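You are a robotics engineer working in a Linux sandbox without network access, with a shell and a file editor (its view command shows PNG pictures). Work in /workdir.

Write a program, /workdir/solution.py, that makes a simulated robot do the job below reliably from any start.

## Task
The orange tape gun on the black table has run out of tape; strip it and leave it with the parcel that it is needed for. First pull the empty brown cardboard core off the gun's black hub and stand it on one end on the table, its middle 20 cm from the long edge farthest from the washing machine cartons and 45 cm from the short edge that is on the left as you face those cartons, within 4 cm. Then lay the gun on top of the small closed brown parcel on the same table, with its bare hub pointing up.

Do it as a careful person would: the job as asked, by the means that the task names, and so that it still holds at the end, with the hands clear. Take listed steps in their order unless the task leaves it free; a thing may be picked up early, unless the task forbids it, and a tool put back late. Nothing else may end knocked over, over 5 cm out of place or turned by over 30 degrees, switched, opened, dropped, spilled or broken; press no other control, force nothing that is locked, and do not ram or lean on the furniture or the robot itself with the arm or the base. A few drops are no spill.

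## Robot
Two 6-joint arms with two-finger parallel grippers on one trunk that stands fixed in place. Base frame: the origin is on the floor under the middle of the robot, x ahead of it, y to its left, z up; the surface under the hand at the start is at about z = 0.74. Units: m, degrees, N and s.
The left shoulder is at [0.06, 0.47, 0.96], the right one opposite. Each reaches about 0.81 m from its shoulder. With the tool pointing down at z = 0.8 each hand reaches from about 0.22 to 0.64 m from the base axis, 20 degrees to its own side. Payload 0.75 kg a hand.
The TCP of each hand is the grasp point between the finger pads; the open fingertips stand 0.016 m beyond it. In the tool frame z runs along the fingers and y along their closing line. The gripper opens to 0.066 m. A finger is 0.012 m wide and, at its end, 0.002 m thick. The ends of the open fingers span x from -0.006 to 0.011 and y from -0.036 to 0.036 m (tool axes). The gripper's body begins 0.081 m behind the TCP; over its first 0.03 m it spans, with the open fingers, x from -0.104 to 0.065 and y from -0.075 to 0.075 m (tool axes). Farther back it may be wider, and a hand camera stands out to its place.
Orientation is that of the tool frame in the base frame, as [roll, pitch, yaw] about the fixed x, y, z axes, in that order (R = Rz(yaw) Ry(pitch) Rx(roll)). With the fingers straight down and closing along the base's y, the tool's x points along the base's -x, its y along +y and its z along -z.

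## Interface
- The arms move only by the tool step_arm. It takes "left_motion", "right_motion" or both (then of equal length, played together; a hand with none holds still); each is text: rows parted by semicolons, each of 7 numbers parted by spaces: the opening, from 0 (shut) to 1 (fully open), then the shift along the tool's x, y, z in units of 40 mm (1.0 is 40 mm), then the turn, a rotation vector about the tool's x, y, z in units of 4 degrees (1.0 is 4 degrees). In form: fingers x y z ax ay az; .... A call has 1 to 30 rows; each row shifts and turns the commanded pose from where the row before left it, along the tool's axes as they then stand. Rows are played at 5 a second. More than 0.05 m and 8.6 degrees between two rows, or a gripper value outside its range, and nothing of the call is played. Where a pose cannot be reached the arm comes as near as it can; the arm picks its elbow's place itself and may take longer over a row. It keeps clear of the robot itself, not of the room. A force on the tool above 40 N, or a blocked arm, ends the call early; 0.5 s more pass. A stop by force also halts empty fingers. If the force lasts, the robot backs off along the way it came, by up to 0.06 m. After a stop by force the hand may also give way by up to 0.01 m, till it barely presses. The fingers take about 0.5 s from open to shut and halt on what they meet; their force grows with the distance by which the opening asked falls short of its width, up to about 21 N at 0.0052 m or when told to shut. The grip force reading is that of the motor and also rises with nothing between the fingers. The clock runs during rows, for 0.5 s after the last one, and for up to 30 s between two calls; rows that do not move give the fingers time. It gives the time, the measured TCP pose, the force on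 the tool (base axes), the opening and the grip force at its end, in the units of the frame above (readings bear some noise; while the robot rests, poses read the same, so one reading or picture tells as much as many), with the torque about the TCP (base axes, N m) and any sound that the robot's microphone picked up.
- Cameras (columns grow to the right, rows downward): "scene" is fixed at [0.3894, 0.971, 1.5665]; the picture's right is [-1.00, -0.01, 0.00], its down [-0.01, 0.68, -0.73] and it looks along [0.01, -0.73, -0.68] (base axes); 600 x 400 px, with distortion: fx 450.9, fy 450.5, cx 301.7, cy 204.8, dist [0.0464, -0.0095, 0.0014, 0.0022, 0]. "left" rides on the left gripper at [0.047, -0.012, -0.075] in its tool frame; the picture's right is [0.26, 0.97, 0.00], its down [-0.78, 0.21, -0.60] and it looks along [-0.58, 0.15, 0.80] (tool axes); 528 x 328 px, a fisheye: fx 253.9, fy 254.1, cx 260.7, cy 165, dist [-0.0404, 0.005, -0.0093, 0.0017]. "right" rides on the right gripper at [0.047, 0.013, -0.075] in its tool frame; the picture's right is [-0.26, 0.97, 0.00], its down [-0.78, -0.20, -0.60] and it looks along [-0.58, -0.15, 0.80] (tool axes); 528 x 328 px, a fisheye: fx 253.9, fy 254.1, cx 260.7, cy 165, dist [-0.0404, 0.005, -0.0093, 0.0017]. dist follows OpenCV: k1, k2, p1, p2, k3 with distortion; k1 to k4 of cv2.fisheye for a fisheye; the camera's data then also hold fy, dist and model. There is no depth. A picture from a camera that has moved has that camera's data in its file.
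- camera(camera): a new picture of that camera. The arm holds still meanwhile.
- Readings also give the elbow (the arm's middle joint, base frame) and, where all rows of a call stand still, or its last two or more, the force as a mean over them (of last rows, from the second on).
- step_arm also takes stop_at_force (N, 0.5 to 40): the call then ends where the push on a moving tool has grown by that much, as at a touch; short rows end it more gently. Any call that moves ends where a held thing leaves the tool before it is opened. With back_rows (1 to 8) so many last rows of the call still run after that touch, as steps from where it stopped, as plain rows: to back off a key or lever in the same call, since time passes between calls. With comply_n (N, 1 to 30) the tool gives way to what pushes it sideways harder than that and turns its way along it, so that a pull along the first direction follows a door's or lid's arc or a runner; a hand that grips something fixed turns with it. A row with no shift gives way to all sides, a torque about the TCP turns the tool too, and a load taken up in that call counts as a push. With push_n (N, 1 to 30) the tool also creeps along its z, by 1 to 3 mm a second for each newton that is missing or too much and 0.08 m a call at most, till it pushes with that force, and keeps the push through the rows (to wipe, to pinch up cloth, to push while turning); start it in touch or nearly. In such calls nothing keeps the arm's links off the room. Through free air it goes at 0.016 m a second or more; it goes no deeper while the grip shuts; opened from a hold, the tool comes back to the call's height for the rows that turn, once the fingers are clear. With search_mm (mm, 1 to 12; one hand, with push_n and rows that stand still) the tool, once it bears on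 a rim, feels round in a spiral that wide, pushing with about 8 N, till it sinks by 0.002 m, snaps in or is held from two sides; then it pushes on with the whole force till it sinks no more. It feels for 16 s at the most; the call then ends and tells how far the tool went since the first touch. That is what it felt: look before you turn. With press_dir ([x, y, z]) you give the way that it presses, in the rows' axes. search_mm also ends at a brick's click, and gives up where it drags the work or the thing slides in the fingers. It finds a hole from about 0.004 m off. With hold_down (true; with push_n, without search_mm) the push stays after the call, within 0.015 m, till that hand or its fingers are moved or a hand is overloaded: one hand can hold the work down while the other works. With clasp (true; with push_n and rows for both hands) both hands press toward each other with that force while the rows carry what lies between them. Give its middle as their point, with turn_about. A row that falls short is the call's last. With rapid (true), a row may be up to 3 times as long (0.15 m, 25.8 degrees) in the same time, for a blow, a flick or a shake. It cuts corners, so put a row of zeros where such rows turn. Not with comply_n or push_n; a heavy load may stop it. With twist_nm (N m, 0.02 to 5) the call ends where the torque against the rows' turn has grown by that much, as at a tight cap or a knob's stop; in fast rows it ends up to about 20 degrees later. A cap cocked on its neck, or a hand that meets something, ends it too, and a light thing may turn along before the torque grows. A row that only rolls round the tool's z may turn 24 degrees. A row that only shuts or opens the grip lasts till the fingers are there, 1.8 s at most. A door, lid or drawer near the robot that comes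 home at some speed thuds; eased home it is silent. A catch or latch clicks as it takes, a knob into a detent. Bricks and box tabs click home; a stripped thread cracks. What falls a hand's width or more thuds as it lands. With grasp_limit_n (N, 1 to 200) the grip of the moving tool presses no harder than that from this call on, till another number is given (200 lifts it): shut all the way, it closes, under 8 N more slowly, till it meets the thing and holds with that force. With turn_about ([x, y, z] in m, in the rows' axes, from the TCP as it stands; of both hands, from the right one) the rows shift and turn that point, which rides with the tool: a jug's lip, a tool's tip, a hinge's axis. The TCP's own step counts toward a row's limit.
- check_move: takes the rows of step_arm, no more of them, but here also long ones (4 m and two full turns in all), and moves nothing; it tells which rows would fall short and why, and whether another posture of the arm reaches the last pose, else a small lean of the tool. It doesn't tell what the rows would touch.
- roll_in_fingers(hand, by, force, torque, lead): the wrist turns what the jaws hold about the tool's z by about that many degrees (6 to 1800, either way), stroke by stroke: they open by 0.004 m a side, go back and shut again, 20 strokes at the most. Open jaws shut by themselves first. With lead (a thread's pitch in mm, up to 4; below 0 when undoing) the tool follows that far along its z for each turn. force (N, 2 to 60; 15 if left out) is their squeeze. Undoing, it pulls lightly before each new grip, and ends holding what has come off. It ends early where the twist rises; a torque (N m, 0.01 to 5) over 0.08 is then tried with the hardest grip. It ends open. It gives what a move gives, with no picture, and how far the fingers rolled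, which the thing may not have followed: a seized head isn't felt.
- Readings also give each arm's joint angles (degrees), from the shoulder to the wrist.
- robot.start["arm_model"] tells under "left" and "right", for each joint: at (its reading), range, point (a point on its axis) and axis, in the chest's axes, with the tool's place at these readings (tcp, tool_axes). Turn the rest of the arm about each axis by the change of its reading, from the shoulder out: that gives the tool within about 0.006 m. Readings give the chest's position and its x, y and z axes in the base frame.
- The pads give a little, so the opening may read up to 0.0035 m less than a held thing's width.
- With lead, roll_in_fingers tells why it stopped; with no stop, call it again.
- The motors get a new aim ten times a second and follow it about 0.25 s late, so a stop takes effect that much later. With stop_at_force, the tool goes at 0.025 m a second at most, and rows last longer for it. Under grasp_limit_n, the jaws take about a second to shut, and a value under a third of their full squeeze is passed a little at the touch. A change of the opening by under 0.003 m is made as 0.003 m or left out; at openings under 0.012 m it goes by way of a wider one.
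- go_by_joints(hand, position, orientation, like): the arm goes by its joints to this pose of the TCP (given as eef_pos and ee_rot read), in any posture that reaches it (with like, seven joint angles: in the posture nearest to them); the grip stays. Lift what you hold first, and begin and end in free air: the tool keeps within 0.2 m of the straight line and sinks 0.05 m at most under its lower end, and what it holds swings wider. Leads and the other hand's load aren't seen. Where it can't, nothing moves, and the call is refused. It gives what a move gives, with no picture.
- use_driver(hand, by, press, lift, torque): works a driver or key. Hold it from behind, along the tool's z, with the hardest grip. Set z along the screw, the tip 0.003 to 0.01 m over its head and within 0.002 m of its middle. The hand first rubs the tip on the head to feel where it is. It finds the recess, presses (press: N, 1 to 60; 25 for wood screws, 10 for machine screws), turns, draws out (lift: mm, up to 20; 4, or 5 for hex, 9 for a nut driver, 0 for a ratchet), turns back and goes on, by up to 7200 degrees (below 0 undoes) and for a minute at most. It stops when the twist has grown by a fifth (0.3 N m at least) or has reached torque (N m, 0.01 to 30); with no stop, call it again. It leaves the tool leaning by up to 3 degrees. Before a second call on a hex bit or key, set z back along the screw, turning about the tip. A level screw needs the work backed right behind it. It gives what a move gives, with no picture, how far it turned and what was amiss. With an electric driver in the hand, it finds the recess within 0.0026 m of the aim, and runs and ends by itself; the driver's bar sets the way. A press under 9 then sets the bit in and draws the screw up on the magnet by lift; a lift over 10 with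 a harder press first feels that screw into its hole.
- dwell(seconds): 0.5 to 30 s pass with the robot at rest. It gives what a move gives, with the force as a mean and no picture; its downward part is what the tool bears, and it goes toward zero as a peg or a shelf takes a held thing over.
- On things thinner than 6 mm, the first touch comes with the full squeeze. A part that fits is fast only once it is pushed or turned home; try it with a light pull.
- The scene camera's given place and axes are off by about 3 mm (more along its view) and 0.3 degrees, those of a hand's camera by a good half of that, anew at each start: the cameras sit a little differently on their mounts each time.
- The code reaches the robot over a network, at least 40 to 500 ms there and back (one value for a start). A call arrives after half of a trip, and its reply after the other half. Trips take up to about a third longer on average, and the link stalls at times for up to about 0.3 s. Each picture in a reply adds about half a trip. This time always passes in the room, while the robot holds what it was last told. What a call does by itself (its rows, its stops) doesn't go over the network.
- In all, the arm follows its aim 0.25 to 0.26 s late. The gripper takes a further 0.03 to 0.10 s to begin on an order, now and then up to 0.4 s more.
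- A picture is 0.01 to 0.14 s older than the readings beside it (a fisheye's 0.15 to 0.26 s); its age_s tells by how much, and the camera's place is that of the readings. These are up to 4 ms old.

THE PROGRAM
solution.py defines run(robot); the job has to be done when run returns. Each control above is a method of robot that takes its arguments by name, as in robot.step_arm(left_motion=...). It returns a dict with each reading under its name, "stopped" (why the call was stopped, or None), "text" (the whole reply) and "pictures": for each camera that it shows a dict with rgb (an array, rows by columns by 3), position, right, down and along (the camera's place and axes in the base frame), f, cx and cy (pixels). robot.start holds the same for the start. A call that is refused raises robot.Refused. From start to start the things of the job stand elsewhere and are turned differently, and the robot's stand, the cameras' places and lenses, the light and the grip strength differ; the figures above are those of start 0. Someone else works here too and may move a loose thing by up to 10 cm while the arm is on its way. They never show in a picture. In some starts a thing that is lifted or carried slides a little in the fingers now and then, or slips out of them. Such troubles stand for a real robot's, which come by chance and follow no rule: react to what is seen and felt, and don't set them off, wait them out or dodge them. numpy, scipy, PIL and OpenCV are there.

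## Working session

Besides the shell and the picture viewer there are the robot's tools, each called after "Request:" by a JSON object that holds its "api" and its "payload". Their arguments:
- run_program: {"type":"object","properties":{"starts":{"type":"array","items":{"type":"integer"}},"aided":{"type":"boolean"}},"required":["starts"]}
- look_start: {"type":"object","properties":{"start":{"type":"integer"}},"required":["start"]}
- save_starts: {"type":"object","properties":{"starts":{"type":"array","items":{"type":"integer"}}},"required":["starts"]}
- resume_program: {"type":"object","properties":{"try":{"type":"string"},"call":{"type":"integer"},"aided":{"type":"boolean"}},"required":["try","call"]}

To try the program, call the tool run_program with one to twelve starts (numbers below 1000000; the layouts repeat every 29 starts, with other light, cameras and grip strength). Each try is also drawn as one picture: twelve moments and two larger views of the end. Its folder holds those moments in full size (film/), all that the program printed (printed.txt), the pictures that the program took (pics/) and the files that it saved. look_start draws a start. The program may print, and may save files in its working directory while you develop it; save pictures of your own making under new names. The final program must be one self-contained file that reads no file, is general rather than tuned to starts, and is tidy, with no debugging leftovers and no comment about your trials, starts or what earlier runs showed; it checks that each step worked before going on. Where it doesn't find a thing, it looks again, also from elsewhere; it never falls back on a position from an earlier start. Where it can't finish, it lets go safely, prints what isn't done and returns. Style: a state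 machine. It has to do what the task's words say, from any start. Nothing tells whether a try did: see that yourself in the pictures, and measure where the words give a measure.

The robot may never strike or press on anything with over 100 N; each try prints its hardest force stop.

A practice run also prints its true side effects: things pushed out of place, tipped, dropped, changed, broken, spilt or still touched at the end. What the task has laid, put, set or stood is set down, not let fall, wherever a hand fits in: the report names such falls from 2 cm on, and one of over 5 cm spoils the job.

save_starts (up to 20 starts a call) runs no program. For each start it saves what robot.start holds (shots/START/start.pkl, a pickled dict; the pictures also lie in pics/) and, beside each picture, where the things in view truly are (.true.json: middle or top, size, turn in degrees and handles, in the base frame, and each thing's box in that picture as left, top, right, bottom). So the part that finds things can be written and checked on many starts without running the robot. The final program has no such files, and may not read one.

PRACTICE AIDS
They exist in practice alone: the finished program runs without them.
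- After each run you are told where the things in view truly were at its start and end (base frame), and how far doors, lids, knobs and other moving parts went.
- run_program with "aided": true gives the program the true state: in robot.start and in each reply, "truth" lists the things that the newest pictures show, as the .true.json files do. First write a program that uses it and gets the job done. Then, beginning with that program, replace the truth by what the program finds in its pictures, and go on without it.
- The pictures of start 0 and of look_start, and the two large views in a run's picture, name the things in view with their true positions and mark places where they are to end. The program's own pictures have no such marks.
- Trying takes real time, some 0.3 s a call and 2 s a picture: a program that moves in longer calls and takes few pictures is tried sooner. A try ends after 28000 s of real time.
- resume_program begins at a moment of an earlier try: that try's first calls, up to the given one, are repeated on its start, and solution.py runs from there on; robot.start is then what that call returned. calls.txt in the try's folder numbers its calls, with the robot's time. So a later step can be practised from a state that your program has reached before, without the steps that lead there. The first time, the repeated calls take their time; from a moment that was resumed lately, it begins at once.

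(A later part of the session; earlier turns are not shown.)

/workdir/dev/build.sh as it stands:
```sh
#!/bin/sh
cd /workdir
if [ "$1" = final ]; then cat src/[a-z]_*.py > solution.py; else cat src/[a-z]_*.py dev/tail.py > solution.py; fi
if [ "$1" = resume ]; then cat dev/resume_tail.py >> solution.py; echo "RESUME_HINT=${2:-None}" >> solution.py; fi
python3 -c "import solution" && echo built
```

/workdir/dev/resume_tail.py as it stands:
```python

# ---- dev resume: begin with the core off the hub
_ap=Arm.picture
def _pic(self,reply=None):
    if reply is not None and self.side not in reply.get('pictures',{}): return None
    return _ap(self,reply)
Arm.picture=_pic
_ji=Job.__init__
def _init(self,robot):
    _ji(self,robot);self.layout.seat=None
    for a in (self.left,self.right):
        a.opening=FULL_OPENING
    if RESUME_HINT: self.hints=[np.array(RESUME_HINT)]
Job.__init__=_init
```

Request:
{"api": "resume_program", "payload": {"try": "019_start14", "call": 57, "aided": true}}

```text
start 14: the program ran to its end; ended at 253 s after 59 calls; force stops 2, the hardest at 40 N; side effects: none; picture: runs/023_start14/film.png
truly, at the start (base frame, m): empty tape core middle [0.447, -0.077, 0.783], turned 60.0 degrees; packing table top [0.555, 0.05, 0.74], turned -90.0 degrees; orange tape gun middle [0.537, -0.116, 0.782], turned -90.0 degrees; parcel middle [0.699, 0.148, 0.8], turned -24.0 degrees; orange gun brake knob middle [0.447, -0.078, 0.823], turned to 0.0 degrees (shut 0.0, open 180.0); orange gun hub middle [0.447, -0.079, 0.777], turned to -0.0 degrees (shut 0.0, open 360.0); orange gun wiper middle [0.446, -0.196, 0.782], turned to 0.0 degrees (shut -20.0, open 50.0); orange gun roller middle [0.511, -0.176, 0.782], turned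 to -0.0 degrees (shut 0.0, open 360.0); orange gun tape guide middle [0.538, -0.158, 0.786], turned to -0.2 degrees (shut 0.0, open 38.0); clear tape roll middle [0.468, -0.312, 0.776], turned -165.0 degrees; sixth clear tape length middle [0.507, -0.354, 0.776], turned to 0.0 degrees (shut 0.0, open 140.0); fifth clear tape length middle [0.489, -0.365, 0.776], turned to -0.0 degrees (shut 0.0, open 140.0)
truly, at the end (base frame, m): empty tape core middle [0.348, 0.205, 0.776], turned 21.0 degrees; packing table top [0.555, 0.05, 0.74], turned -90.0 degrees; orange tape gun middle [0.68, 0.172, 0.902], turned -19.0 degrees; parcel middle [0.699, 0.148, 0.8], turned -24.0 degrees; clear tape roll middle [0.468, -0.312, 0.776], turned -165.0 degrees; fifth clear tape length middle [0.489, -0.365, 0.776], turned to -0.0 degrees (shut 0.0, open 140.0); sixth clear tape length middle [0.507, -0.354, 0.776], turned to 0.0 degrees (shut 0.0, open 140.0); orange gun hub spring middle [0.592, 0.127, 0.898], slid to -0.0 (shut 0.0, open 0.004); orange gun brake knob middle [0.615, 0.1, 0.942], turned to 0.0 degrees (shut 0.0, open 180.0); orange gun hub middle [0.615, 0.1, 0.897], turned to -0.1 degrees (shut 0.0, open 360.0)
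truly, parts that move: orange gun brake knob turns from 0 (shut) to 180 (open) degrees: 0 at the start, 0 to 0 on the way, 0 at the end; orange gun hub turns from 0 (shut) to 360 (open) degrees: -0 at the start, -0.5 to 0.3 on the way, -0.1 at the end; orange gun wiper turns from -20 (shut) to 50 (open) degrees: 0 at the start, 0 to 0 on the way, 0 at the end; orange gun roller turns from 0 (shut) to 360 (open) degrees: -0 at the start, -0.1 to -0 on the way, -0.1 at the end; orange gun tape guide turns from 0 (shut) to 38 (open) degrees: -0.2 at the start, -0.2 to -0.2 on the way, -0.2 at the end; sixth clear tape length turns from 0 (shut) to 140 (open) degrees: 0 at the start, 0 to 0 on the way, 0 at the end; fifth clear tape length turns from 0 (shut) to 140 (open) degrees: -0 at the start, -0 to -0 on the way, -0 at the end; orange gun hub spring slides from 0 (shut) to 4 (open) mm: -0 at the start, -0 to -0 on the way, -0 at the end
Done: the core stands on its place and the gun lies on the parcel.
```

Request:
{"api": "resume_program", "payload": {"try": "019_start19", "call": 53, "aided": true}}

```text
start 19: the program ran to its end; ended at 266 s after 61 calls; force stops 0; side effects: none; picture: runs/024_start19/film.png
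truly, at the start (base frame, m): empty tape core middle [0.497, -0.227, 0.783], turned 60.0 degrees; packing table top [0.605, -0.1, 0.74], turned -90.0 degrees; orange tape gun middle [0.587, -0.266, 0.782], turned -90.0 degrees; parcel middle [0.706, 0.178, 0.8], turned 140.0 degrees; orange gun brake knob middle [0.497, -0.228, 0.823], turned to 0.0 degrees (shut 0.0, open 180.0); orange gun hub middle [0.497, -0.229, 0.777], turned to -0.0 degrees (shut 0.0, open 360.0); orange gun wiper middle [0.496, -0.346, 0.782], turned to 0.0 degrees (shut -20.0, open 50.0)
truly, at the end (base frame, m): empty tape core middle [0.396, 0.047, 0.776], turned 60.0 degrees; packing table top [0.605, -0.1, 0.74], turned -90.0 degrees; orange tape gun middle [0.679, 0.208, 0.902], turned -10.0 degrees; parcel middle [0.706, 0.178, 0.8], turned 140.0 degrees; orange gun hub spring middle [0.598, 0.148, 0.898], slid to -0.0 (shut 0.0, open 0.004); orange gun brake knob middle [0.626, 0.126, 0.942], turned to 0.0 degrees (shut 0.0, open 180.0); orange gun hub middle [0.626, 0.125, 0.897], turned to 1.9 degrees (shut 0.0, open 360.0)
truly, parts that move: orange gun brake knob turns from 0 (shut) to 180 (open) degrees: 0 at the start, 0 to 0 on the way, 0 at the end; orange gun hub turns from 0 (shut) to 360 (open) degrees: -0 at the start, -1.4 to 2 on the way, 1.9 at the end; orange gun wiper turns from -20 (shut) to 50 (open) degrees: 0 at the start, 0 to 0 on the way, -0 at the end; orange gun roller turns from 0 (shut) to 360 (open) degrees: -0 at the start, -0.1 to -0 on the way, -0.1 at the end; orange gun tape guide turns from 0 (shut) to 38 (open) degrees: -0.2 at the start, -0.2 to -0.2 on the way, -0.2 at the end; sixth clear tape length turns from 0 (shut) to 140 (open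) degrees: 0 at the start, 0 to 0 on the way, 0 at the end; orange gun hub spring slides from 0 (shut) to 4 (open) mm: -0 at the start, -0 to -0 on the way, -0 at the end
Done: the core stands on its place and the gun lies on the parcel.
```

```bash
cd /workdir; for r in 023_start14 024_start19; do echo "--- $r"; sed -n '1,/== lift_gun/p' runs/$r/trace.txt | grep -v "relocate\|locate gun\|locate roll" | sed "s/('gun.*//" | cut -c1-150; grep "STOP\|SEQ" runs/$r/trace.txt | cut -c1-200; done
```

```text
--- 023_start14
== survey t125 call 0 shift [0. 0. 0.]
  pic 1 scene t130 ('core', [0.357, 0.107, 0.783], -14.0, 90) 
      locate table [548.5  41.1 740. ] yaw -0 tilt 0.0 m0.81 s0.41 c1.49 ok
      locate parcel [699.5 136.3 740. ] yaw 156 tilt 0.0 m0.88 s0.78 c1.08 ok
   cpu 4.0
== search t130 call 2 shift [0. 0. 0.]
     plan_view 0.01
  pic 2 left t138 ('core', [0.357, 0.107, 0.783], -14.0, 90) 
      locate_tube core [359.4  65.7 782.9] yaw 77 tilt 89.9 m0.99 s0.39 c0.00 ok
== choose t138 call 4 shift [0. 0. 0.]
     spot_risk 0.20
== pick_core t145 call 5 shift [0. 0. 0.]
     plan_take_core 0.22
  pic 3 left t150 ('core', [0.357, 0.107, 0.783], -14.0, 90) 
      track core [377.2  61.8 777.4] yaw -123 tilt 89.6 m0.33 s0.32 c0.00 BAD
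      track core [346.5  71.5 776.1] yaw -161 tilt 80.4 m0.32 s0.25 c0.00 BAD
      locate_tube core [340.8  76.2 765.8] yaw 75 tilt 86.0 m0.91 s0.77 c0.00 ok
  pic 4 scene t150 ('core', [0.357, 0.107, 0.783], -14.0, 90) 
  pic 5 left t156 ('core', [0.357, 0.107, 0.783], -14.0, 90) 
      track core [340.6  75.6 767.4] yaw -151 tilt 85.9 m0.90 s0.47 c0.00 ok
     lower left [-0.6  0.4 -1.6] F [3.4 0.6 4.3] q [-27.  44.  99. -62.  76.  91.]
     set_opening left (0,) w 0.0054 [331.4 143.2 802.8] F [ 4.8 -0.1  5.4]
     hold left 0.0054 [331.4 143.2 802.8] F [ 4.8 -0.1  5.4]
     hold left 0.005 [331.8 146.7 838.1] F [ 11.7  -6.8 -10.2]
== stand_core t162 call 14 shift [0. 0. 0.]
     plan_core_place 0.00
     plan_stand 0.08
  pic 6 scene t172 ('core', [0.346, 0.204, 0.797], 21.0, 6) 
  pic 7 left t172 ('core', [0.346, 0.204, 0.797], 21.0, 6) 
      inhand m0.97 s0.33 [7.2 4.1 5.9] [-4.1  6.8 -2.9]
     hold left 0.0047 [305.8 201.  817.7] F [ 0.6 -3.9  4.4]
     lower left [ 1. -0.  0.] F [-6.1 12.3  4.9] q [-61.  33. 100.  27.  74.  34.]
     sink left () w 0.0047 [307.2 199.5 810.4] F [-10.   14.9  15.3]
     hold left 0.0047 [307.2 199.5 810.4] F [-10.   14.9  15.3]
     set_opening left (0.024,) w 0.0236 [307.2 198.1 805.2] F [-4.7  6.7  5.4]
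== survey t180 call 26 shift [0. 0. 0.]
  pic 8 scene t186 ('core', [0.348, 0.205, 0.776], 21.0, 0) 
== choose t186 call 28 shift [0. 0. 0.]
     spot_risk 0.20
== lift_gun t186 call 28 shift [0. 0. 0.]
SEQ survey search choose pick_core stand_core survey choose lift_gun lay_gun flatten_gun check_gun survey choose finish
--- 024_start19
== survey t128 call 0 shift [0. 0. 0.]
  pic 1 scene t136 ('core', [0.312, -0.056, 0.827], 71.0, 42) 
      locate table [ 601.7 -104.7  740. ] yaw 0 tilt 0.0 m0.86 s0.43 c1.25 ok
      locate parcel [703.6 173.  740. ] yaw 141 tilt 0.0 m0.85 s0.75 c1.00 ok
== search t136 call 3 shift [0. 0. 0.]
     plan_view 0.01
  pic 2 left t145 ('core', [0.312, -0.056, 0.827], 71.0, 42) 
      locate_tube core [277.6 -51.5 801. ] yaw -0 tilt 43.1 m0.73 s0.49 c0.00 ok
== choose t145 call 5 shift [0. 0. 0.]
     spot_risk 0.41
== pick_core t151 call 6 shift [0. 0. 0.]
     plan_take_core 0.43
  pic 3 left t157 ('core', [0.312, -0.056, 0.827], 71.0, 42) 
      track core [289.3 -54.2 806.4] yaw 166 tilt 41.2 m0.97 s0.68 c0.00 BAD
      track core [289.5 -55.9 806. ] yaw 167 tilt 40.8 m0.85 s0.53 c0.00 ok
  pic 4 scene t157 ('core', [0.312, -0.056, 0.827], 71.0, 42) 
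  pic 5 left t161 ('core', [0.312, -0.056, 0.827], 71.0, 42) 
      track core [289.6 -56.6 805.5] yaw 166 tilt 40.0 m0.87 s0.45 c0.00 ok
     lower left [ 0.1 -0.9  1.6] F [-8.2  9.5  4.7] q [ -46.   47.   77.  -76.   71. -103.]
     set_opening left (0,) w 0.0054 [304.  -40.6 881. ] F [-5.9  8.   5.1]
     hold left 0.0054 [304.  -40.6 881. ] F [-5.9  8.   5.1]
     hold left 0.0053 [313.6 -39.5 911.1] F [-0.2 -1.2 -8.7]
== stand_core t170 call 17 shift [0. 0. 0.]
     plan_core_place 0.05
     plan_stand 0.07
  pic 6 scene t175 ('core', [0.394, 0.05, 0.793], 60.0, 4) 
  pic 7 left t175 ('core', [0.394, 0.05, 0.792], 60.0, 4) 
      inhand m1.00 s0.27 [-1.4  1.5  3.2] [0.9 5.3 1.2]
     hold left 0.0053 [360.8  64.  819.8] F [-8.9  8.   5.1]
     lower left [ 1.1 -1.6  3.2] F [ 3.8 -4.7  9.7] q [-36.  38.  99. -70.  52. -56.]
     hold left 0.0053 [361.6  63.4 815.5] F [ 3.8 -4.7  9.7]
     set_opening left (0.024,) w 0.0241 [361.5  64.  815.2] F [-0.3  0.6 -0.8]
== survey t185 call 26 shift [0. 0. 0.]
  pic 8 scene t189 ('core', [0.396, 0.047, 0.776], 60.0, 0) 
== choose t189 call 28 shift [0. 0. 0.]
     spot_risk 0.37
== lift_gun t189 call 28 shift [0. 0. 0.]
SEQ survey search choose pick_core stand_core survey choose lift_gun lay_gun flatten_gun check_gun survey choose finish
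```

View /workdir/runs/023_start14/film.png

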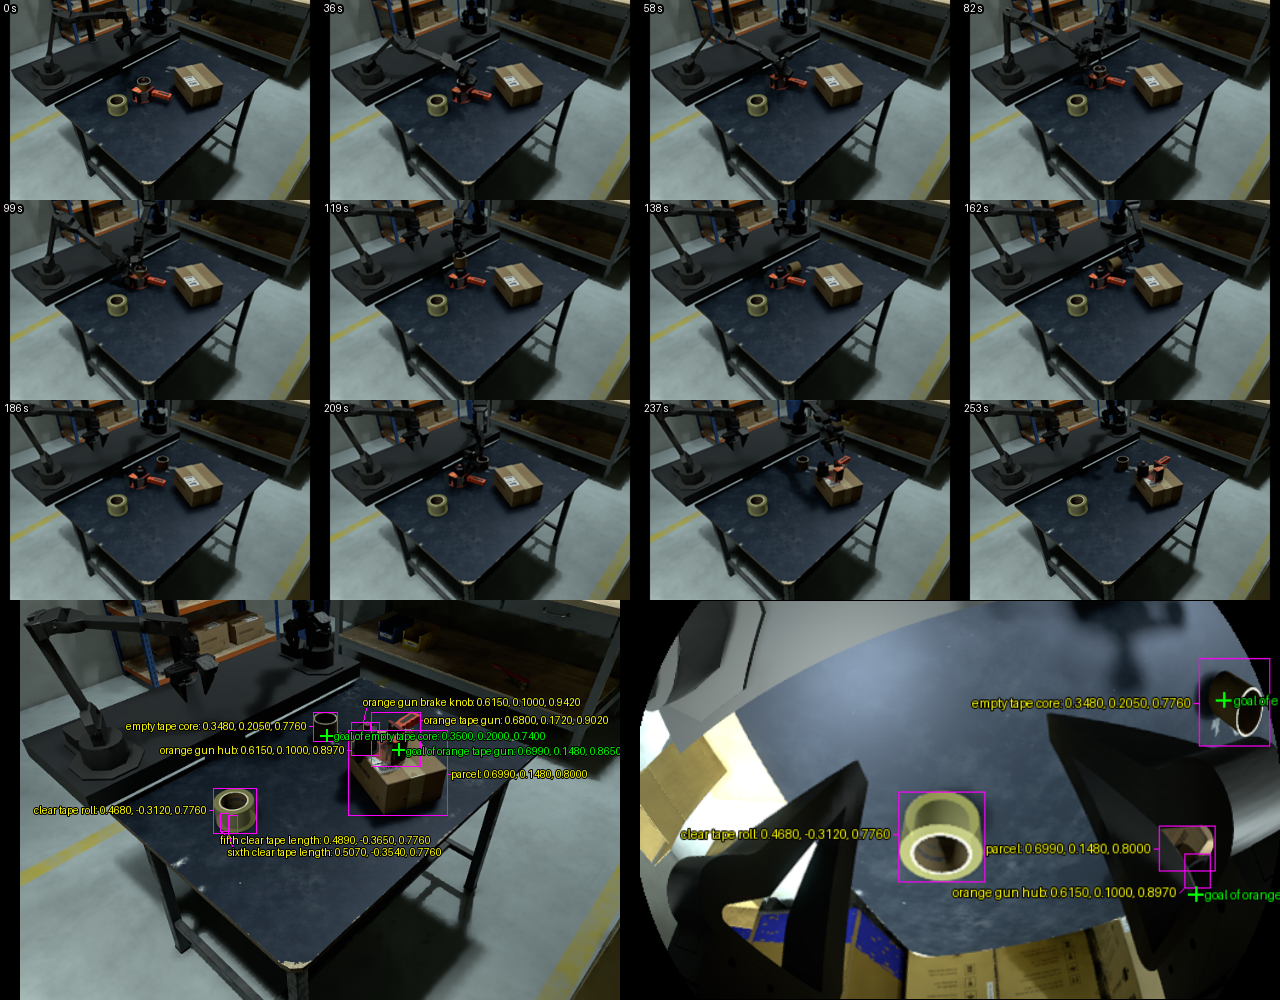

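```bash
cd /workdir; dev/build.sh
```

```text
built
```

Request:
{"api": "run_program", "payload": {"starts": [20,21,22,23,24,25,26,27,28,0], "aided": true}}

```text
start 20: the program ran to its end; ended at 200 s after 94 calls; force stops 0; side effects: none; picture: runs/025_start20/film.png
truly, at the start (base frame, m): empty tape core middle [0.447, -0.227, 0.783], turned 60.0 degrees; packing table top [0.555, -0.1, 0.74], turned -90.0 degrees; orange tape gun middle [0.537, -0.266, 0.782], turned -90.0 degrees; parcel middle [0.658, 0.098, 0.8], turned -22.0 degrees; orange gun brake knob middle [0.447, -0.228, 0.823], turned to 0.0 degrees (shut 0.0, open 180.0); orange gun hub middle [0.447, -0.229, 0.777], turned to -0.0 degrees (shut 0.0, open 360.0); orange gun wiper middle [0.446, -0.346, 0.782], turned to 0.0 degrees (shut -20.0, open 50.0); orange gun roller middle [0.511, -0.326, 0.782], turned to -0.0 degrees (shut 0.0, open 360.0); orange gun tape guide middle [0.538, -0.308, 0.786], turned to -0.2 degrees (shut 0.0, open 38.0)
truly, at the end (base frame, m): empty tape core middle [0.338, 0.056, 0.776], turned 58.0 degrees; packing table top [0.555, -0.1, 0.74], turned -90.0 degrees; orange tape gun middle [0.64, 0.139, 0.902], turned -24.0 degrees; parcel middle [0.658, 0.098, 0.8], turned -22.0 degrees; orange gun hub spring middle [0.547, 0.101, 0.898], slid to -0.0 (shut 0.0, open 0.004); orange gun brake knob middle [0.569, 0.073, 0.942], turned to 0.0 degrees (shut 0.0, open 180.0); orange gun hub middle [0.569, 0.072, 0.897], turned to 2.5 degrees (shut 0.0, open 360.0); clear tape roll middle [0.468, -0.462, 0.776], turned -165.0 degrees
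truly, parts that move: orange gun brake knob turns from 0 (shut) to 180 (open) degrees: 0 at the start, 0 to 0 on the way, 0 at the end; orange gun hub turns from 0 (shut) to 360 (open) degrees: -0 at the start, -0.1 to 2.5 on the way, 2.5 at the end; orange gun wiper turns from -20 (shut) to 50 (open) degrees: 0 at the start, 0 to 0 on the way, -0 at the end; orange gun roller turns from 0 (shut) to 360 (open) degrees: -0 at the start, -0.1 to -0 on the way, -0.1 at the end; orange gun tape guide turns from 0 (shut) to 38 (open) degrees: -0.2 at the start, -0.2 to -0.2 on the way, -0.2 at the end; orange gun hub spring slides from 0 (shut) to 4 (open) mm: 1.6 at the start, -0 to 3.3 on the way, -0 at the end
Done: the core stands on its place and the gun lies on the parcel.

start 21: the program ran to its end; ended at 203 s after 92 calls; force stops 0; side effects: none; picture: runs/025_start21/film.png
truly, at the start (base frame, m): empty tape core middle [0.397, -0.227, 0.783], turned 60.0 degrees; packing table top [0.505, -0.1, 0.74], turned -90.0 degrees; orange tape gun middle [0.487, -0.266, 0.782], turned -90.0 degrees; parcel middle [0.531, 0.194, 0.8], turned -17.0 degrees; orange gun brake knob middle [0.397, -0.228, 0.823], turned to 0.0 degrees (shut 0.0, open 180.0); orange gun hub middle [0.397, -0.229, 0.777], turned to -0.0 degrees (shut 0.0, open 360.0); orange gun hub spring middle [0.414, -0.199, 0.778], slid to 0.0015 (shut 0.0, open 0.004); orange gun wiper middle [0.396, -0.346, 0.782], turned to 0.0 degrees (shut -20.0, open 50.0); orange gun tape guide middle [0.488, -0.308, 0.786], turned to -0.2 degrees (shut 0.0, open 38.0); orange gun roller middle [0.461, -0.326, 0.782], turned to -0.0 degrees (shut 0.0, open 360.0); clear tape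 roll middle [0.418, -0.462, 0.776], turned -165.0 degrees; sixth clear tape length middle [0.457, -0.504, 0.776], turned to 0.0 degrees (shut 0.0, open 140.0); fourth clear tape length middle [0.418, -0.52, 0.776], turned to 0.0 degrees (shut 0.0, open 140.0); fifth clear tape length middle [0.439, -0.515, 0.776], turned to -0.0 degrees (shut 0.0, open 140.0)
truly, at the end (base frame, m): empty tape core middle [0.298, 0.034, 0.776], turned 65.0 degrees; packing table top [0.505, -0.1, 0.74], turned -90.0 degrees; orange tape gun middle [0.531, 0.211, 0.902], turned -1.0 degrees; parcel middle [0.531, 0.194, 0.8], turned -17.0 degrees; orange gun hub spring middle [0.46, 0.14, 0.898], slid to -0.0 (shut 0.0, open 0.004); orange gun brake knob middle [0.491, 0.122, 0.942], turned to 0.0 degrees (shut 0.0, open 180.0); orange gun hub middle [0.491, 0.121, 0.897], turned to 0.4 degrees (shut 0.0, open 360.0); orange gun tape guide middle [0.572, 0.211, 0.905], turned to -0.2 degrees (shut 0.0, open 38.0); orange gun roller middle [0.59, 0.183, 0.902], turned to -0.1 degrees (shut 0.0, open 360.0); clear tape roll middle [0.418, -0.462, 0.776], turned -165.0 degrees; orange gun wiper middle [0.609, 0.118, 0.902], turned to 0.0 degrees (shut -20.0, open 50.0); fourth clear tape length middle [0.418, -0.52, 0.776], turned to 0.0 degrees (shut 0.0, open 140.0); fifth clear tape length middle [0.439, -0.515, 0.776], turned to -0.0 degrees (shut 0.0, open 140.0)
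truly, parts that move: orange gun brake knob turns from 0 (shut) to 180 (open) degrees: 0 at the start, 0 to 0 on the way, 0 at the end; orange gun hub turns from 0 (shut) to 360 (open) degrees: -0 at the start, -1.5 to 0.7 on the way, 0.4 at the end; orange gun hub spring slides from 0 (shut) to 4 (open) mm: 1.5 at the start, -0 to 3.9 on the way, -0 at the end; orange gun wiper turns from -20 (shut) to 50 (open) degrees: 0 at the start, 0 to 0 on the way, 0 at the end; orange gun tape guide turns from 0 (shut) to 38 (open) degrees: -0.2 at the start, -0.2 to -0.2 on the way, -0.2 at the end; orange gun roller turns from 0 (shut) to 360 (open) degrees: -0 at the start, -0.1 to -0 on the way, -0.1 at the end; sixth clear tape length turns from 0 (shut) to 140 (open) degrees: 0 at the start, 0 to 0 on the way, 0 at the end; fourth clear tape length turns from 0 (shut) to 140 (open) degrees: 0 at the start, 0 to 0 on the way, 0 at the end
Done: the core stands on its place and the gun lies on the parcel.

start 22: the program ran to its end; ended at 221 s after 100 calls; force stops 8, the hardest at 40 N; side effects: none; picture: runs/025_start22/film.png
truly, at the start (base frame, m): empty tape core middle [0.397, -0.227, 0.783], turned 60.0 degrees; packing table top [0.505, -0.1, 0.74], turned -90.0 degrees; orange tape gun middle [0.487, -0.266, 0.782], turned -90.0 degrees; parcel middle [0.601, 0.078, 0.8], turned -54.0 degrees; orange gun brake knob middle [0.397, -0.228, 0.823], turned to 0.0 degrees (shut 0.0, open 180.0); orange gun hub middle [0.397, -0.229, 0.777], turned to -0.0 degrees (shut 0.0, open 360.0); orange gun wiper middle [0.396, -0.346, 0.782], turned to 0.0 degrees (shut -20.0, open 50.0); orange gun roller middle [0.461, -0.326,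 0.782], turned to -0.0 degrees (shut 0.0, open 360.0); orange gun tape guide middle [0.488, -0.308, 0.786], turned to -0.2 degrees (shut 0.0, open 38.0)
truly, at the end (base frame, m): empty tape core middle [0.299, 0.048, 0.776], turned 102.0 degrees; packing table top [0.505, -0.1, 0.74], turned -90.0 degrees; orange tape gun middle [0.601, 0.112, 0.902], turned -25.0 degrees; parcel middle [0.601, 0.078, 0.8], turned -54.0 degrees; orange gun hub spring middle [0.508, 0.075, 0.898], slid to -0.0 (shut 0.0, open 0.004); orange gun brake knob middle [0.529, 0.046, 0.942], turned to 0.0 degrees (shut 0.0, open 180.0); orange gun hub middle [0.529, 0.046, 0.897], turned to 0.9 degrees (shut 0.0, open 360.0); clear tape roll middle [0.418, -0.462, 0.776], turned -165.0 degrees
truly, parts that move: orange gun brake knob turns from 0 (shut) to 180 (open) degrees: 0 at the start, 0 to 0 on the way, 0 at the end; orange gun hub turns from 0 (shut) to 360 (open) degrees: -0 at the start, -0 to 0.9 on the way, 0.9 at the end; orange gun wiper turns from -20 (shut) to 50 (open) degrees: 0 at the start, -0.1 to 0 on the way, -0 at the end; orange gun roller turns from 0 (shut) to 360 (open) degrees: -0 at the start, -0.1 to -0 on the way, -0.1 at the end; orange gun tape guide turns from 0 (shut) to 38 (open) degrees: -0.2 at the start, -0.2 to -0.2 on the way, -0.2 at the end; orange gun hub spring slides from 0 (shut) to 4 (open) mm: 1.6 at the start, -0 to 2 on the way, -0 at the end
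Setback in lay_gun: stopped in row 7 (left hand): the force on the tool passed its limit at 40 N (the readings are from after the stop); the commanded pose is now the measured one
Setback in lay_gun: stopped in row 6 (left hand): the force on the tool passed its limit at 40 N (the readings are from after the stop); the commanded pose is now the measured one
Setback in lay_gun: stopped in row 2 (left hand): the force on the tool passed its limit at 40 N (the readings are from after the stop); the commanded pose is now the measured one
Setback in lay_gun: stopped in row 12 (left hand): the force on the tool passed its limit at 40 N (the readings are from after the stop); the commanded pose is now the measured one
Setback in lay_gun: stopped in row 5 (left hand): the force on the tool passed its limit at 40 N (the readings are from after the stop); the commanded pose is now the measured one
Setback in lay_gun: stopped in row 3 (left hand): the force on the tool passed its limit at 40 N (the readings are from after the stop); the commanded pose is now the measured one
Setback in lay_gun: stopped in row 5 (left hand): the force on the tool passed its limit at 40 N (the readings are from after the stop); the commanded pose is now the measured one
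Setback in lay_gun: stopped in row 3 (left hand): the force on the tool passed its limit at 40 N (the readings are from after the stop); the commanded pose is now the measured one
Done: the core stands on its place and the gun lies on the parcel.

start 23: the program ran to its end; ended at 228 s after 97 calls; force stops 2, the hardest at 40 N; side effects: none; picture: runs/025_start23/film.png
truly, at the start (base frame, m): empty tape core middle [0.397, -0.227, 0.783], turned 60.0 degrees; packing table top [0.505, -0.1, 0.74], turned -90.0 degrees; orange tape gun middle [0.487, -0.266, 0.782], turned -90.0 degrees; parcel middle [0.604, 0.011, 0.8], turned 167.0 degrees; orange gun brake knob middle [0.397, -0.228, 0.823], turned to 0.0 degrees (shut 0.0, open 180.0); orange gun wiper middle [0.396, -0.346, 0.782], turned to 0.0 degrees (shut -20.0, open 50.0); orange gun roller middle [0.461, -0.326, 0.782], turned to -0.0 degrees (shut 0.0, open 360.0); orange gun tape guide middle [0.488, -0.308, 0.786], turned to -0.2 degrees (shut 0.0, open 38.0); orange gun hub middle [0.397, -0.229, 0.777], turned to -0.0 degrees (shut 0.0, open 360.0); clear tape roll middle [0.418, -0.462, 0.776], turned -165.0 degrees
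truly, at the end (base frame, m): empty tape core middle [0.3, 0.044, 0.776], turned 22.0 degrees; packing table top [0.505, -0.1, 0.74], turned -90.0 degrees; orange tape gun middle [0.614, 0.045, 0.902], turned -29.0 degrees; parcel middle [0.604, 0.011, 0.8], turned 167.0 degrees; orange gun hub spring middle [0.518, 0.014, 0.898], slid to -0.0 (shut 0.0, open 0.004); orange gun brake knob middle [0.537, -0.016, 0.942], turned to 0.0 degrees (shut 0.0, open 180.0); clear tape roll middle [0.418, -0.462, 0.776], turned -165.0 degrees; orange gun hub middle [0.537, -0.016, 0.897], turned to 1.8 degrees (shut 0.0, open 360.0)
truly, parts that move: orange gun brake knob turns from 0 (shut) to 180 (open) degrees: 0 at the start, 0 to 0 on the way, 0 at the end; orange gun wiper turns from -20 (shut) to 50 (open) degrees: 0 at the start, 0 to 0 on the way, -0 at the end; orange gun roller turns from 0 (shut) to 360 (open) degrees: -0 at the start, -0.1 to -0 on the way, -0.1 at the end; orange gun tape guide turns from 0 (shut) to 38 (open) degrees: -0.2 at the start, -0.2 to -0.2 on the way, -0.2 at the end; orange gun hub turns from 0 (shut) to 360 (open) degrees: -0 at the start, -0 to 2.8 on the way, 1.8 at the end; orange gun hub spring slides from 0 (shut) to 4 (open) mm: 1.5 at the start, -0 to 1.5 on the way, -0 at the end; first clear tape length turns from 0 (shut) to 140 (open) degrees: -0 at the start, -0 to -0 on the way, -0 at the end
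Setback in lay_gun: stopped in row 6 (left hand): the force on the tool passed its limit at 40 N (the readings are from after the stop); the commanded pose is now the measured one
Setback in lay_gun: stopped in row 6 (left hand): the force on the tool passed its limit at 40 N (the readings are from after the stop); the commanded pose is now the measured one
Done: the core stands on its place and the gun lies on the parcel.

start 24: the program ran to its end; ended at 189 s after 97 calls; force stops 0; side effects: none; picture: runs/025_start24/film.png
truly, at the start (base frame, m): empty tape core middle [0.497, -0.077, 0.783], turned 60.0 degrees; packing table top [0.605, 0.05, 0.74], turned -90.0 degrees; orange tape gun middle [0.587, -0.116, 0.782], turned -90.0 degrees; parcel middle [0.737, 0.294, 0.8], turned -166.0 degrees; orange gun brake knob middle [0.497, -0.078, 0.823], turned to 0.0 degrees (shut 0.0, open 180.0); orange gun hub middle [0.497, -0.079, 0.777], turned to -0.0 degrees (shut 0.0, open 360.0); orange gun wiper middle [0.496, -0.196, 0.782], turned to 0.0 degrees (shut -20.0, open 50.0); orange gun roller middle [0.561, -0.176, 0.782], turned to -0.0 degrees (shut 0.0, open 360.0); orange gun tape guide middle [0.588, -0.158, 0.786], turned to -0.2 degrees (shut 0.0, open 38.0); clear tape roll middle [0.518, -0.312, 0.776], turned -165.0 degrees
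truly, at the end (base frame, m): empty tape core middle [0.411, 0.204, 0.776], turned 114.0 degrees; packing table top [0.605, 0.05, 0.74], turned -90.0 degrees; orange tape gun middle [0.745, 0.308, 0.902], turned -9.0 degrees; parcel middle [0.737, 0.294, 0.8], turned -166.0 degrees; clear tape roll middle [0.518, -0.312, 0.776], turned -165.0 degrees
truly, parts that move: orange gun brake knob turns from 0 (shut) to 180 (open) degrees: 0 at the start, 0 to 0 on the way, 0 at the end; orange gun hub turns from 0 (shut) to 360 (open) degrees: -0 at the start, -4.2 to 0.5 on the way, -3.1 at the end; orange gun wiper turns from -20 (shut) to 50 (open) degrees: 0 at the start, 0 to 0 on the way, -0 at the end; orange gun roller turns from 0 (shut) to 360 (open) degrees: -0 at the start, -0.1 to -0 on the way, -0.1 at the end; orange gun tape guide turns from 0 (shut) to 38 (open) degrees: -0.2 at the start, -0.2 to -0.2 on the way, -0.2 at the end; orange gun hub spring slides from 0 (shut) to 4 (open) mm: 1.6 at the start, -0 to 2.4 on the way, -0 at the end
Done: the core stands on its place and the gun lies on the parcel.

start 25: the program ran to its end; ended at 283 s after 124 calls; force stops 0; side effects: none; picture: runs/025_start25/film.png
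truly, at the start (base frame, m): empty tape core middle [0.397, -0.127, 0.783], turned 60.0 degrees; packing table top [0.505, 0.0, 0.74], turned -90.0 degrees; orange tape gun middle [0.487, -0.166, 0.782], turned -90.0 degrees; parcel middle [0.685, 0.166, 0.8], turned -12.0 degrees; orange gun brake knob middle [0.397, -0.128, 0.823], turned to 0.0 degrees (shut 0.0, open 180.0); orange gun hub middle [0.397, -0.129, 0.777], turned to -0.0 degrees (shut 0.0, open 360.0); orange gun wiper middle [0.396, -0.246, 0.782], turned to 0.0 degrees (shut -20.0, open 50.0); orange gun roller middle [0.461, -0.226, 0.782], turned to -0.0 degrees (shut 0.0, open 360.0); orange gun tape guide middle [0.488, -0.208, 0.786], turned to -0.2 degrees (shut 0.0, open 38.0); clear tape roll middle [0.418, -0.362, 0.776], turned -165.0 degrees
truly, at the end (base frame, m): empty tape core middle [0.293, 0.146, 0.776], turned 40.0 degrees; packing table top [0.505, 0.0, 0.74], turned -90.0 degrees; orange tape gun middle [0.692, 0.199, 0.902], turned -15.0 degrees; parcel middle [0.685, 0.166, 0.8], turned -12.0 degrees; clear tape roll middle [0.418, -0.362, 0.776], turned -165.0 degrees; orange gun hub spring middle [0.607, 0.149, 0.898], slid to -0.0 (shut 0.0, open 0.004); orange gun brake knob middle [0.632, 0.123, 0.942], turned to 0.0 degrees (shut 0.0, open 180.0); orange gun hub middle [0.632, 0.122, 0.897], turned to -1.5 degrees (shut 0.0, open 360.0)
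truly, parts that move: orange gun brake knob turns from 0 (shut) to 180 (open) degrees: 0 at the start, 0 to 0 on the way, 0 at the end; orange gun hub turns from 0 (shut) to 360 (open) degrees: -0 at the start, -5.8 to 0.5 on the way, -1.5 at the end; orange gun wiper turns from -20 (shut) to 50 (open) degrees: 0 at the start, 0 to 0 on the way, 0 at the end; orange gun roller turns from 0 (shut) to 360 (open) degrees: -0 at the start, -0.2 to -0 on the way, -0.2 at the end; orange gun tape guide turns from 0 (shut) to 38 (open) degrees: -0.2 at the start, -0.2 to -0.2 on the way, -0.2 at the end; orange gun hub spring slides from 0 (shut) to 4 (open) mm: 1.6 at the start, -0 to 4 on the way, -0 at the end
Setback in ease_core: stopped in row 3 (left hand): the held thing left the tool; the commanded pose is now the measured one
Done: the core stands on its place and the gun lies on the parcel.

start 26: the program ran to its end; ended at 216 s after 103 calls; force stops 0; side effects: none; picture: runs/025_start26/film.png
truly, at the start (base frame, m): empty tape core middle [0.497, -0.077, 0.783], turned 60.0 degrees; packing table top [0.605, 0.05, 0.74], turned -90.0 degrees; orange tape gun middle [0.587, -0.116, 0.782], turned -90.0 degrees; parcel middle [0.678, 0.307, 0.8], turned -6.0 degrees; orange gun brake knob middle [0.497, -0.078, 0.823], turned to 0.0 degrees (shut 0.0, open 180.0); orange gun hub middle [0.497, -0.079, 0.777], turned to -0.0 degrees (shut 0.0, open 360.0); orange gun wiper middle [0.496, -0.196, 0.782], turned to 0.0 degrees (shut -20.0, open 50.0); orange gun roller middle [0.561, -0.176, 0.782], turned to -0.0 degrees (shut 0.0, open 360.0); orange gun tape guide middle [0.588, -0.158, 0.786], turned to -0.2 degrees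 (shut 0.0, open 38.0); clear tape roll middle [0.518, -0.312, 0.776], turned -165.0 degrees; third clear tape length middle [0.497, -0.366, 0.776], turned to 0.0 degrees (shut 0.0, open 140.0); fourth clear tape length middle [0.518, -0.369, 0.776], turned to 0.0 degrees (shut 0.0, open 140.0); fifth clear tape length middle [0.539, -0.365, 0.776], turned to -0.0 degrees (shut 0.0, open 140.0)
truly, at the end (base frame, m): empty tape core middle [0.402, 0.205, 0.776], turned 51.0 degrees; packing table top [0.605, 0.05, 0.74], turned -90.0 degrees; orange tape gun middle [0.667, 0.332, 0.902], turned 11.0 degrees; parcel middle [0.678, 0.307, 0.8], turned -6.0 degrees; clear tape roll middle [0.518, -0.312, 0.776], turned -165.0 degrees; third clear tape length middle [0.497, -0.366, 0.776], turned to 0.0 degrees (shut 0.0, open 140.0); orange gun hub spring middle [0.611, 0.241, 0.898], slid to -0.0 (shut 0.0, open 0.004); fourth clear tape length middle [0.518, -0.369, 0.776], turned to 0.0 degrees (shut 0.0, open 140.0); fifth clear tape length middle [0.539, -0.365, 0.776], turned to -0.0 degrees (shut 0.0, open 140.0); orange gun brake knob middle [0.647, 0.236, 0.942], turned to 0.0 degrees (shut 0.0, open 180.0)
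truly, parts that move: orange gun brake knob turns from 0 (shut) to 180 (open) degrees: 0 at the start, 0 to 0 on the way, 0 at the end; orange gun hub turns from 0 (shut) to 360 (open) degrees: -0 at the start, -4.7 to 11.6 on the way, 11 at the end; orange gun wiper turns from -20 (shut) to 50 (open) degrees: 0 at the start, 0 to 0 on the way, -0 at the end; orange gun roller turns from 0 (shut) to 360 (open) degrees: -0 at the start, -0.2 to -0 on the way, -0.2 at the end; orange gun tape guide turns from 0 (shut) to 38 (open) degrees: -0.2 at the start, -0.2 to -0.2 on the way, -0.2 at the end; third clear tape length turns from 0 (shut) to 140 (open) degrees: 0 at the start, 0 to 0 on the way, 0 at the end; fourth clear tape length turns from 0 (shut) to 140 (open) degrees: 0 at the start, 0 to 0 on the way, 0 at the end; fifth clear tape length turns from 0 (shut) to 140 (open) degrees: -0 at the start, -0 to -0 on the way, -0 at the end
Done: the core stands on its place and the gun lies on the parcel.

start 27: the program ran to its end; ended at 192 s after 94 calls; force stops 0; side effects: none; picture: runs/025_start27/film.png
truly, at the start (base frame, m): empty tape core middle [0.397, -0.227, 0.783], turned 60.0 degrees; packing table top [0.505, -0.1, 0.74], turned -90.0 degrees; orange tape gun middle [0.487, -0.266, 0.782], turned -90.0 degrees; parcel middle [0.58, 0.187, 0.8], turned 151.0 degrees; orange gun brake knob middle [0.397, -0.228, 0.823], turned to 0.0 degrees (shut 0.0, open 180.0); orange gun hub middle [0.397, -0.229, 0.777], turned to -0.0 degrees (shut 0.0, open 360.0); orange gun wiper middle [0.396, -0.346, 0.782], turned to 0.0 degrees (shut -20.0, open 50.0); orange gun roller middle [0.461, -0.326, 0.782], turned to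 -0.0 degrees (shut 0.0, open 360.0); orange gun tape guide middle [0.488, -0.308, 0.786], turned to -0.2 degrees (shut 0.0, open 38.0)
truly, at the end (base frame, m): empty tape core middle [0.292, 0.046, 0.776], turned 79.0 degrees; packing table top [0.505, -0.1, 0.74], turned -90.0 degrees; orange tape gun middle [0.592, 0.207, 0.902], turned -20.0 degrees; parcel middle [0.58, 0.187, 0.8], turned 151.0 degrees; orange gun hub spring middle [0.502, 0.163, 0.898], slid to -0.0 (shut 0.0, open 0.004); orange gun brake knob middle [0.525, 0.137, 0.943], turned to 0.0 degrees (shut 0.0, open 180.0); orange gun hub middle [0.526, 0.136, 0.897], turned to 2.0 degrees (shut 0.0, open 360.0); clear tape roll middle [0.418, -0.462, 0.776], turned -165.0 degrees; orange gun tape guide middle [0.632, 0.194, 0.905], turned to -0.2 degrees (shut 0.0, open 38.0); orange gun roller middle [0.64, 0.162, 0.902], turned to -0.0 degrees (shut 0.0, open 360.0)
truly, parts that move: orange gun brake knob turns from 0 (shut) to 180 (open) degrees: 0 at the start, 0 to 0 on the way, 0 at the end; orange gun hub turns from 0 (shut) to 360 (open) degrees: -0 at the start, -2.4 to 3.4 on the way, 2 at the end; orange gun wiper turns from -20 (shut) to 50 (open) degrees: 0 at the start, 0 to 0 on the way, 0 at the end; orange gun roller turns from 0 (shut) to 360 (open) degrees: -0 at the start, -0 to 0.1 on the way, -0 at the end; orange gun tape guide turns from 0 (shut) to 38 (open) degrees: -0.2 at the start, -0.2 to -0.2 on the way, -0.2 at the end; orange gun hub spring slides from 0 (shut) to 4 (open) mm: 1.6 at the start, -0 to 2.5 on the way, -0 at the end
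Done: the core stands on its place and the gun lies on the parcel.

start 28: the program ran to its end; ended at 187 s after 94 calls; force stops 0; side effects: none; picture: runs/025_start28/film.png
truly, at the start (base frame, m): empty tape core middle [0.447, -0.127, 0.783], turned 60.0 degrees; packing table top [0.555, 0.0, 0.74], turned -90.0 degrees; orange tape gun middle [0.537, -0.166, 0.782], turned -90.0 degrees; parcel middle [0.59, 0.248, 0.8], turned 78.0 degrees; orange gun brake knob middle [0.447, -0.128, 0.823], turned to 0.0 degrees (shut 0.0, open 180.0); orange gun hub middle [0.447, -0.129, 0.777], turned to -0.0 degrees (shut 0.0, open 360.0); orange gun wiper middle [0.446, -0.246, 0.782], turned to 0.0 degrees (shut -20.0, open 50.0); orange gun roller middle [0.511, -0.226, 0.782], turned to -0.0 degrees (shut 0.0, open 360.0); orange gun tape guide middle [0.538, -0.208, 0.786], turned to -0.2 degrees (shut 0.0, open 38.0); clear tape roll middle [0.468, -0.362, 0.776], turned -165.0 degrees
truly, at the end (base frame, m): empty tape core middle [0.345, 0.139, 0.776], turned 82.0 degrees; packing table top [0.555, 0.0, 0.74], turned -90.0 degrees; orange tape gun middle [0.613, 0.242, 0.902], turned -54.0 degrees; parcel middle [0.59, 0.248, 0.8], turned 78.0 degrees; orange gun brake knob middle [0.518, 0.219, 0.942], turned to 0.0 degrees (shut 0.0, open 180.0); orange gun hub spring middle [0.517, 0.255, 0.898], slid to -0.0 (shut 0.0, open 0.004); orange gun hub middle [0.518, 0.219, 0.897], turned to -3.2 degrees (shut 0.0, open 360.0); clear tape roll middle [0.468, -0.362, 0.776], turned -165.0 degrees; orange gun wiper middle [0.587, 0.123, 0.902], turned to -0.0 degrees (shut -20.0, open 50.0); orange gun roller middle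 [0.628, 0.178, 0.902], turned to -0.1 degrees (shut 0.0, open 360.0); orange gun tape guide middle [0.639, 0.209, 0.905], turned to -0.2 degrees (shut 0.0, open 38.0)
truly, parts that move: orange gun brake knob turns from 0 (shut) to 180 (open) degrees: 0 at the start, 0 to 0 on the way, 0 at the end; orange gun hub turns from 0 (shut) to 360 (open) degrees: -0 at the start, -3.2 to 0.5 on the way, -3.2 at the end; orange gun wiper turns from -20 (shut) to 50 (open) degrees: 0 at the start, 0 to 0 on the way, -0 at the end; orange gun roller turns from 0 (shut) to 360 (open) degrees: -0 at the start, -0.1 to -0 on the way, -0.1 at the end; orange gun tape guide turns from 0 (shut) to 38 (open) degrees: -0.2 at the start, -0.2 to -0.2 on the way, -0.2 at the end; orange gun hub spring slides from 0 (shut) to 4 (open) mm: 1.6 at the start, -0 to 3.5 on the way, -0 at the end
Done: the core stands on its place and the gun lies on the parcel.

start 0: the program ran to its end; ended at 205 s after 91 calls; force stops 0; side effects: none; picture: runs/025_start0/film.png
truly, at the start (base frame, m): empty tape core middle [0.447, -0.177, 0.783], turned 60.0 degrees; packing table top [0.555, -0.05, 0.74], turned -90.0 degrees; orange tape gun middle [0.537, -0.216, 0.782], turned -90.0 degrees; parcel middle [0.551, 0.115, 0.8], turned 84.0 degrees; orange gun brake knob middle [0.447, -0.178, 0.823], turned to 0.0 degrees (shut 0.0, open 180.0); orange gun hub middle [0.447, -0.179, 0.777], turned to -0.0 degrees (shut 0.0, open 360.0); orange gun wiper middle [0.446, -0.296, 0.782], turned to 0.0 degrees (shut -20.0, open 50.0); orange gun roller middle [0.511, -0.276, 0.782], turned to -0.0 degrees (shut 0.0, open 360.0); orange gun tape guide middle [0.538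, -0.258, 0.786], turned to -0.2 degrees (shut 0.0, open 38.0); clear tape roll middle [0.468, -0.412, 0.776], turned -165.0 degrees
truly, at the end (base frame, m): empty tape core middle [0.348, 0.098, 0.776], turned 101.0 degrees; packing table top [0.555, -0.05, 0.74], turned -90.0 degrees; orange tape gun middle [0.551, 0.137, 0.902], turned -9.0 degrees; parcel middle [0.551, 0.115, 0.8], turned 84.0 degrees; orange gun hub spring middle [0.471, 0.077, 0.898], slid to -0.0 (shut 0.0, open 0.004); orange gun brake knob middle [0.499, 0.054, 0.942], turned to 0.0 degrees (shut 0.0, open 180.0); orange gun hub middle [0.499, 0.054, 0.897], turned to -0.5 degrees (shut 0.0, open 360.0); clear tape roll middle [0.468, -0.412, 0.776], turned -165.0 degrees; orange gun tape guide middle [0.592, 0.131, 0.905], turned to -0.2 degrees (shut 0.0, open 38.0); orange gun roller middle [0.606, 0.102, 0.902], turned to -0.1 degrees (shut 0.0, open 360.0)
truly, parts that move: orange gun brake knob turns from 0 (shut) to 180 (open) degrees: 0 at the start, 0 to 0 on the way, 0 at the end; orange gun hub turns from 0 (shut) to 360 (open) degrees: -0 at the start, -4.1 to 0.4 on the way, -0.5 at the end; orange gun wiper turns from -20 (shut) to 50 (open) degrees: 0 at the start, 0 to 0 on the way, -0 at the end; orange gun roller turns from 0 (shut) to 360 (open) degrees: -0 at the start, -0.1 to -0 on the way, -0.1 at the end; orange gun tape guide turns from 0 (shut) to 38 (open) degrees: -0.2 at the start, -0.2 to -0.2 on the way, -0.2 at the end; orange gun hub spring slides from 0 (shut) to 4 (open) mm: 1.6 at the start, -0 to 2.7 on the way, -0 at the end
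Done: the core stands on its place and the gun lies on the parcel.
```

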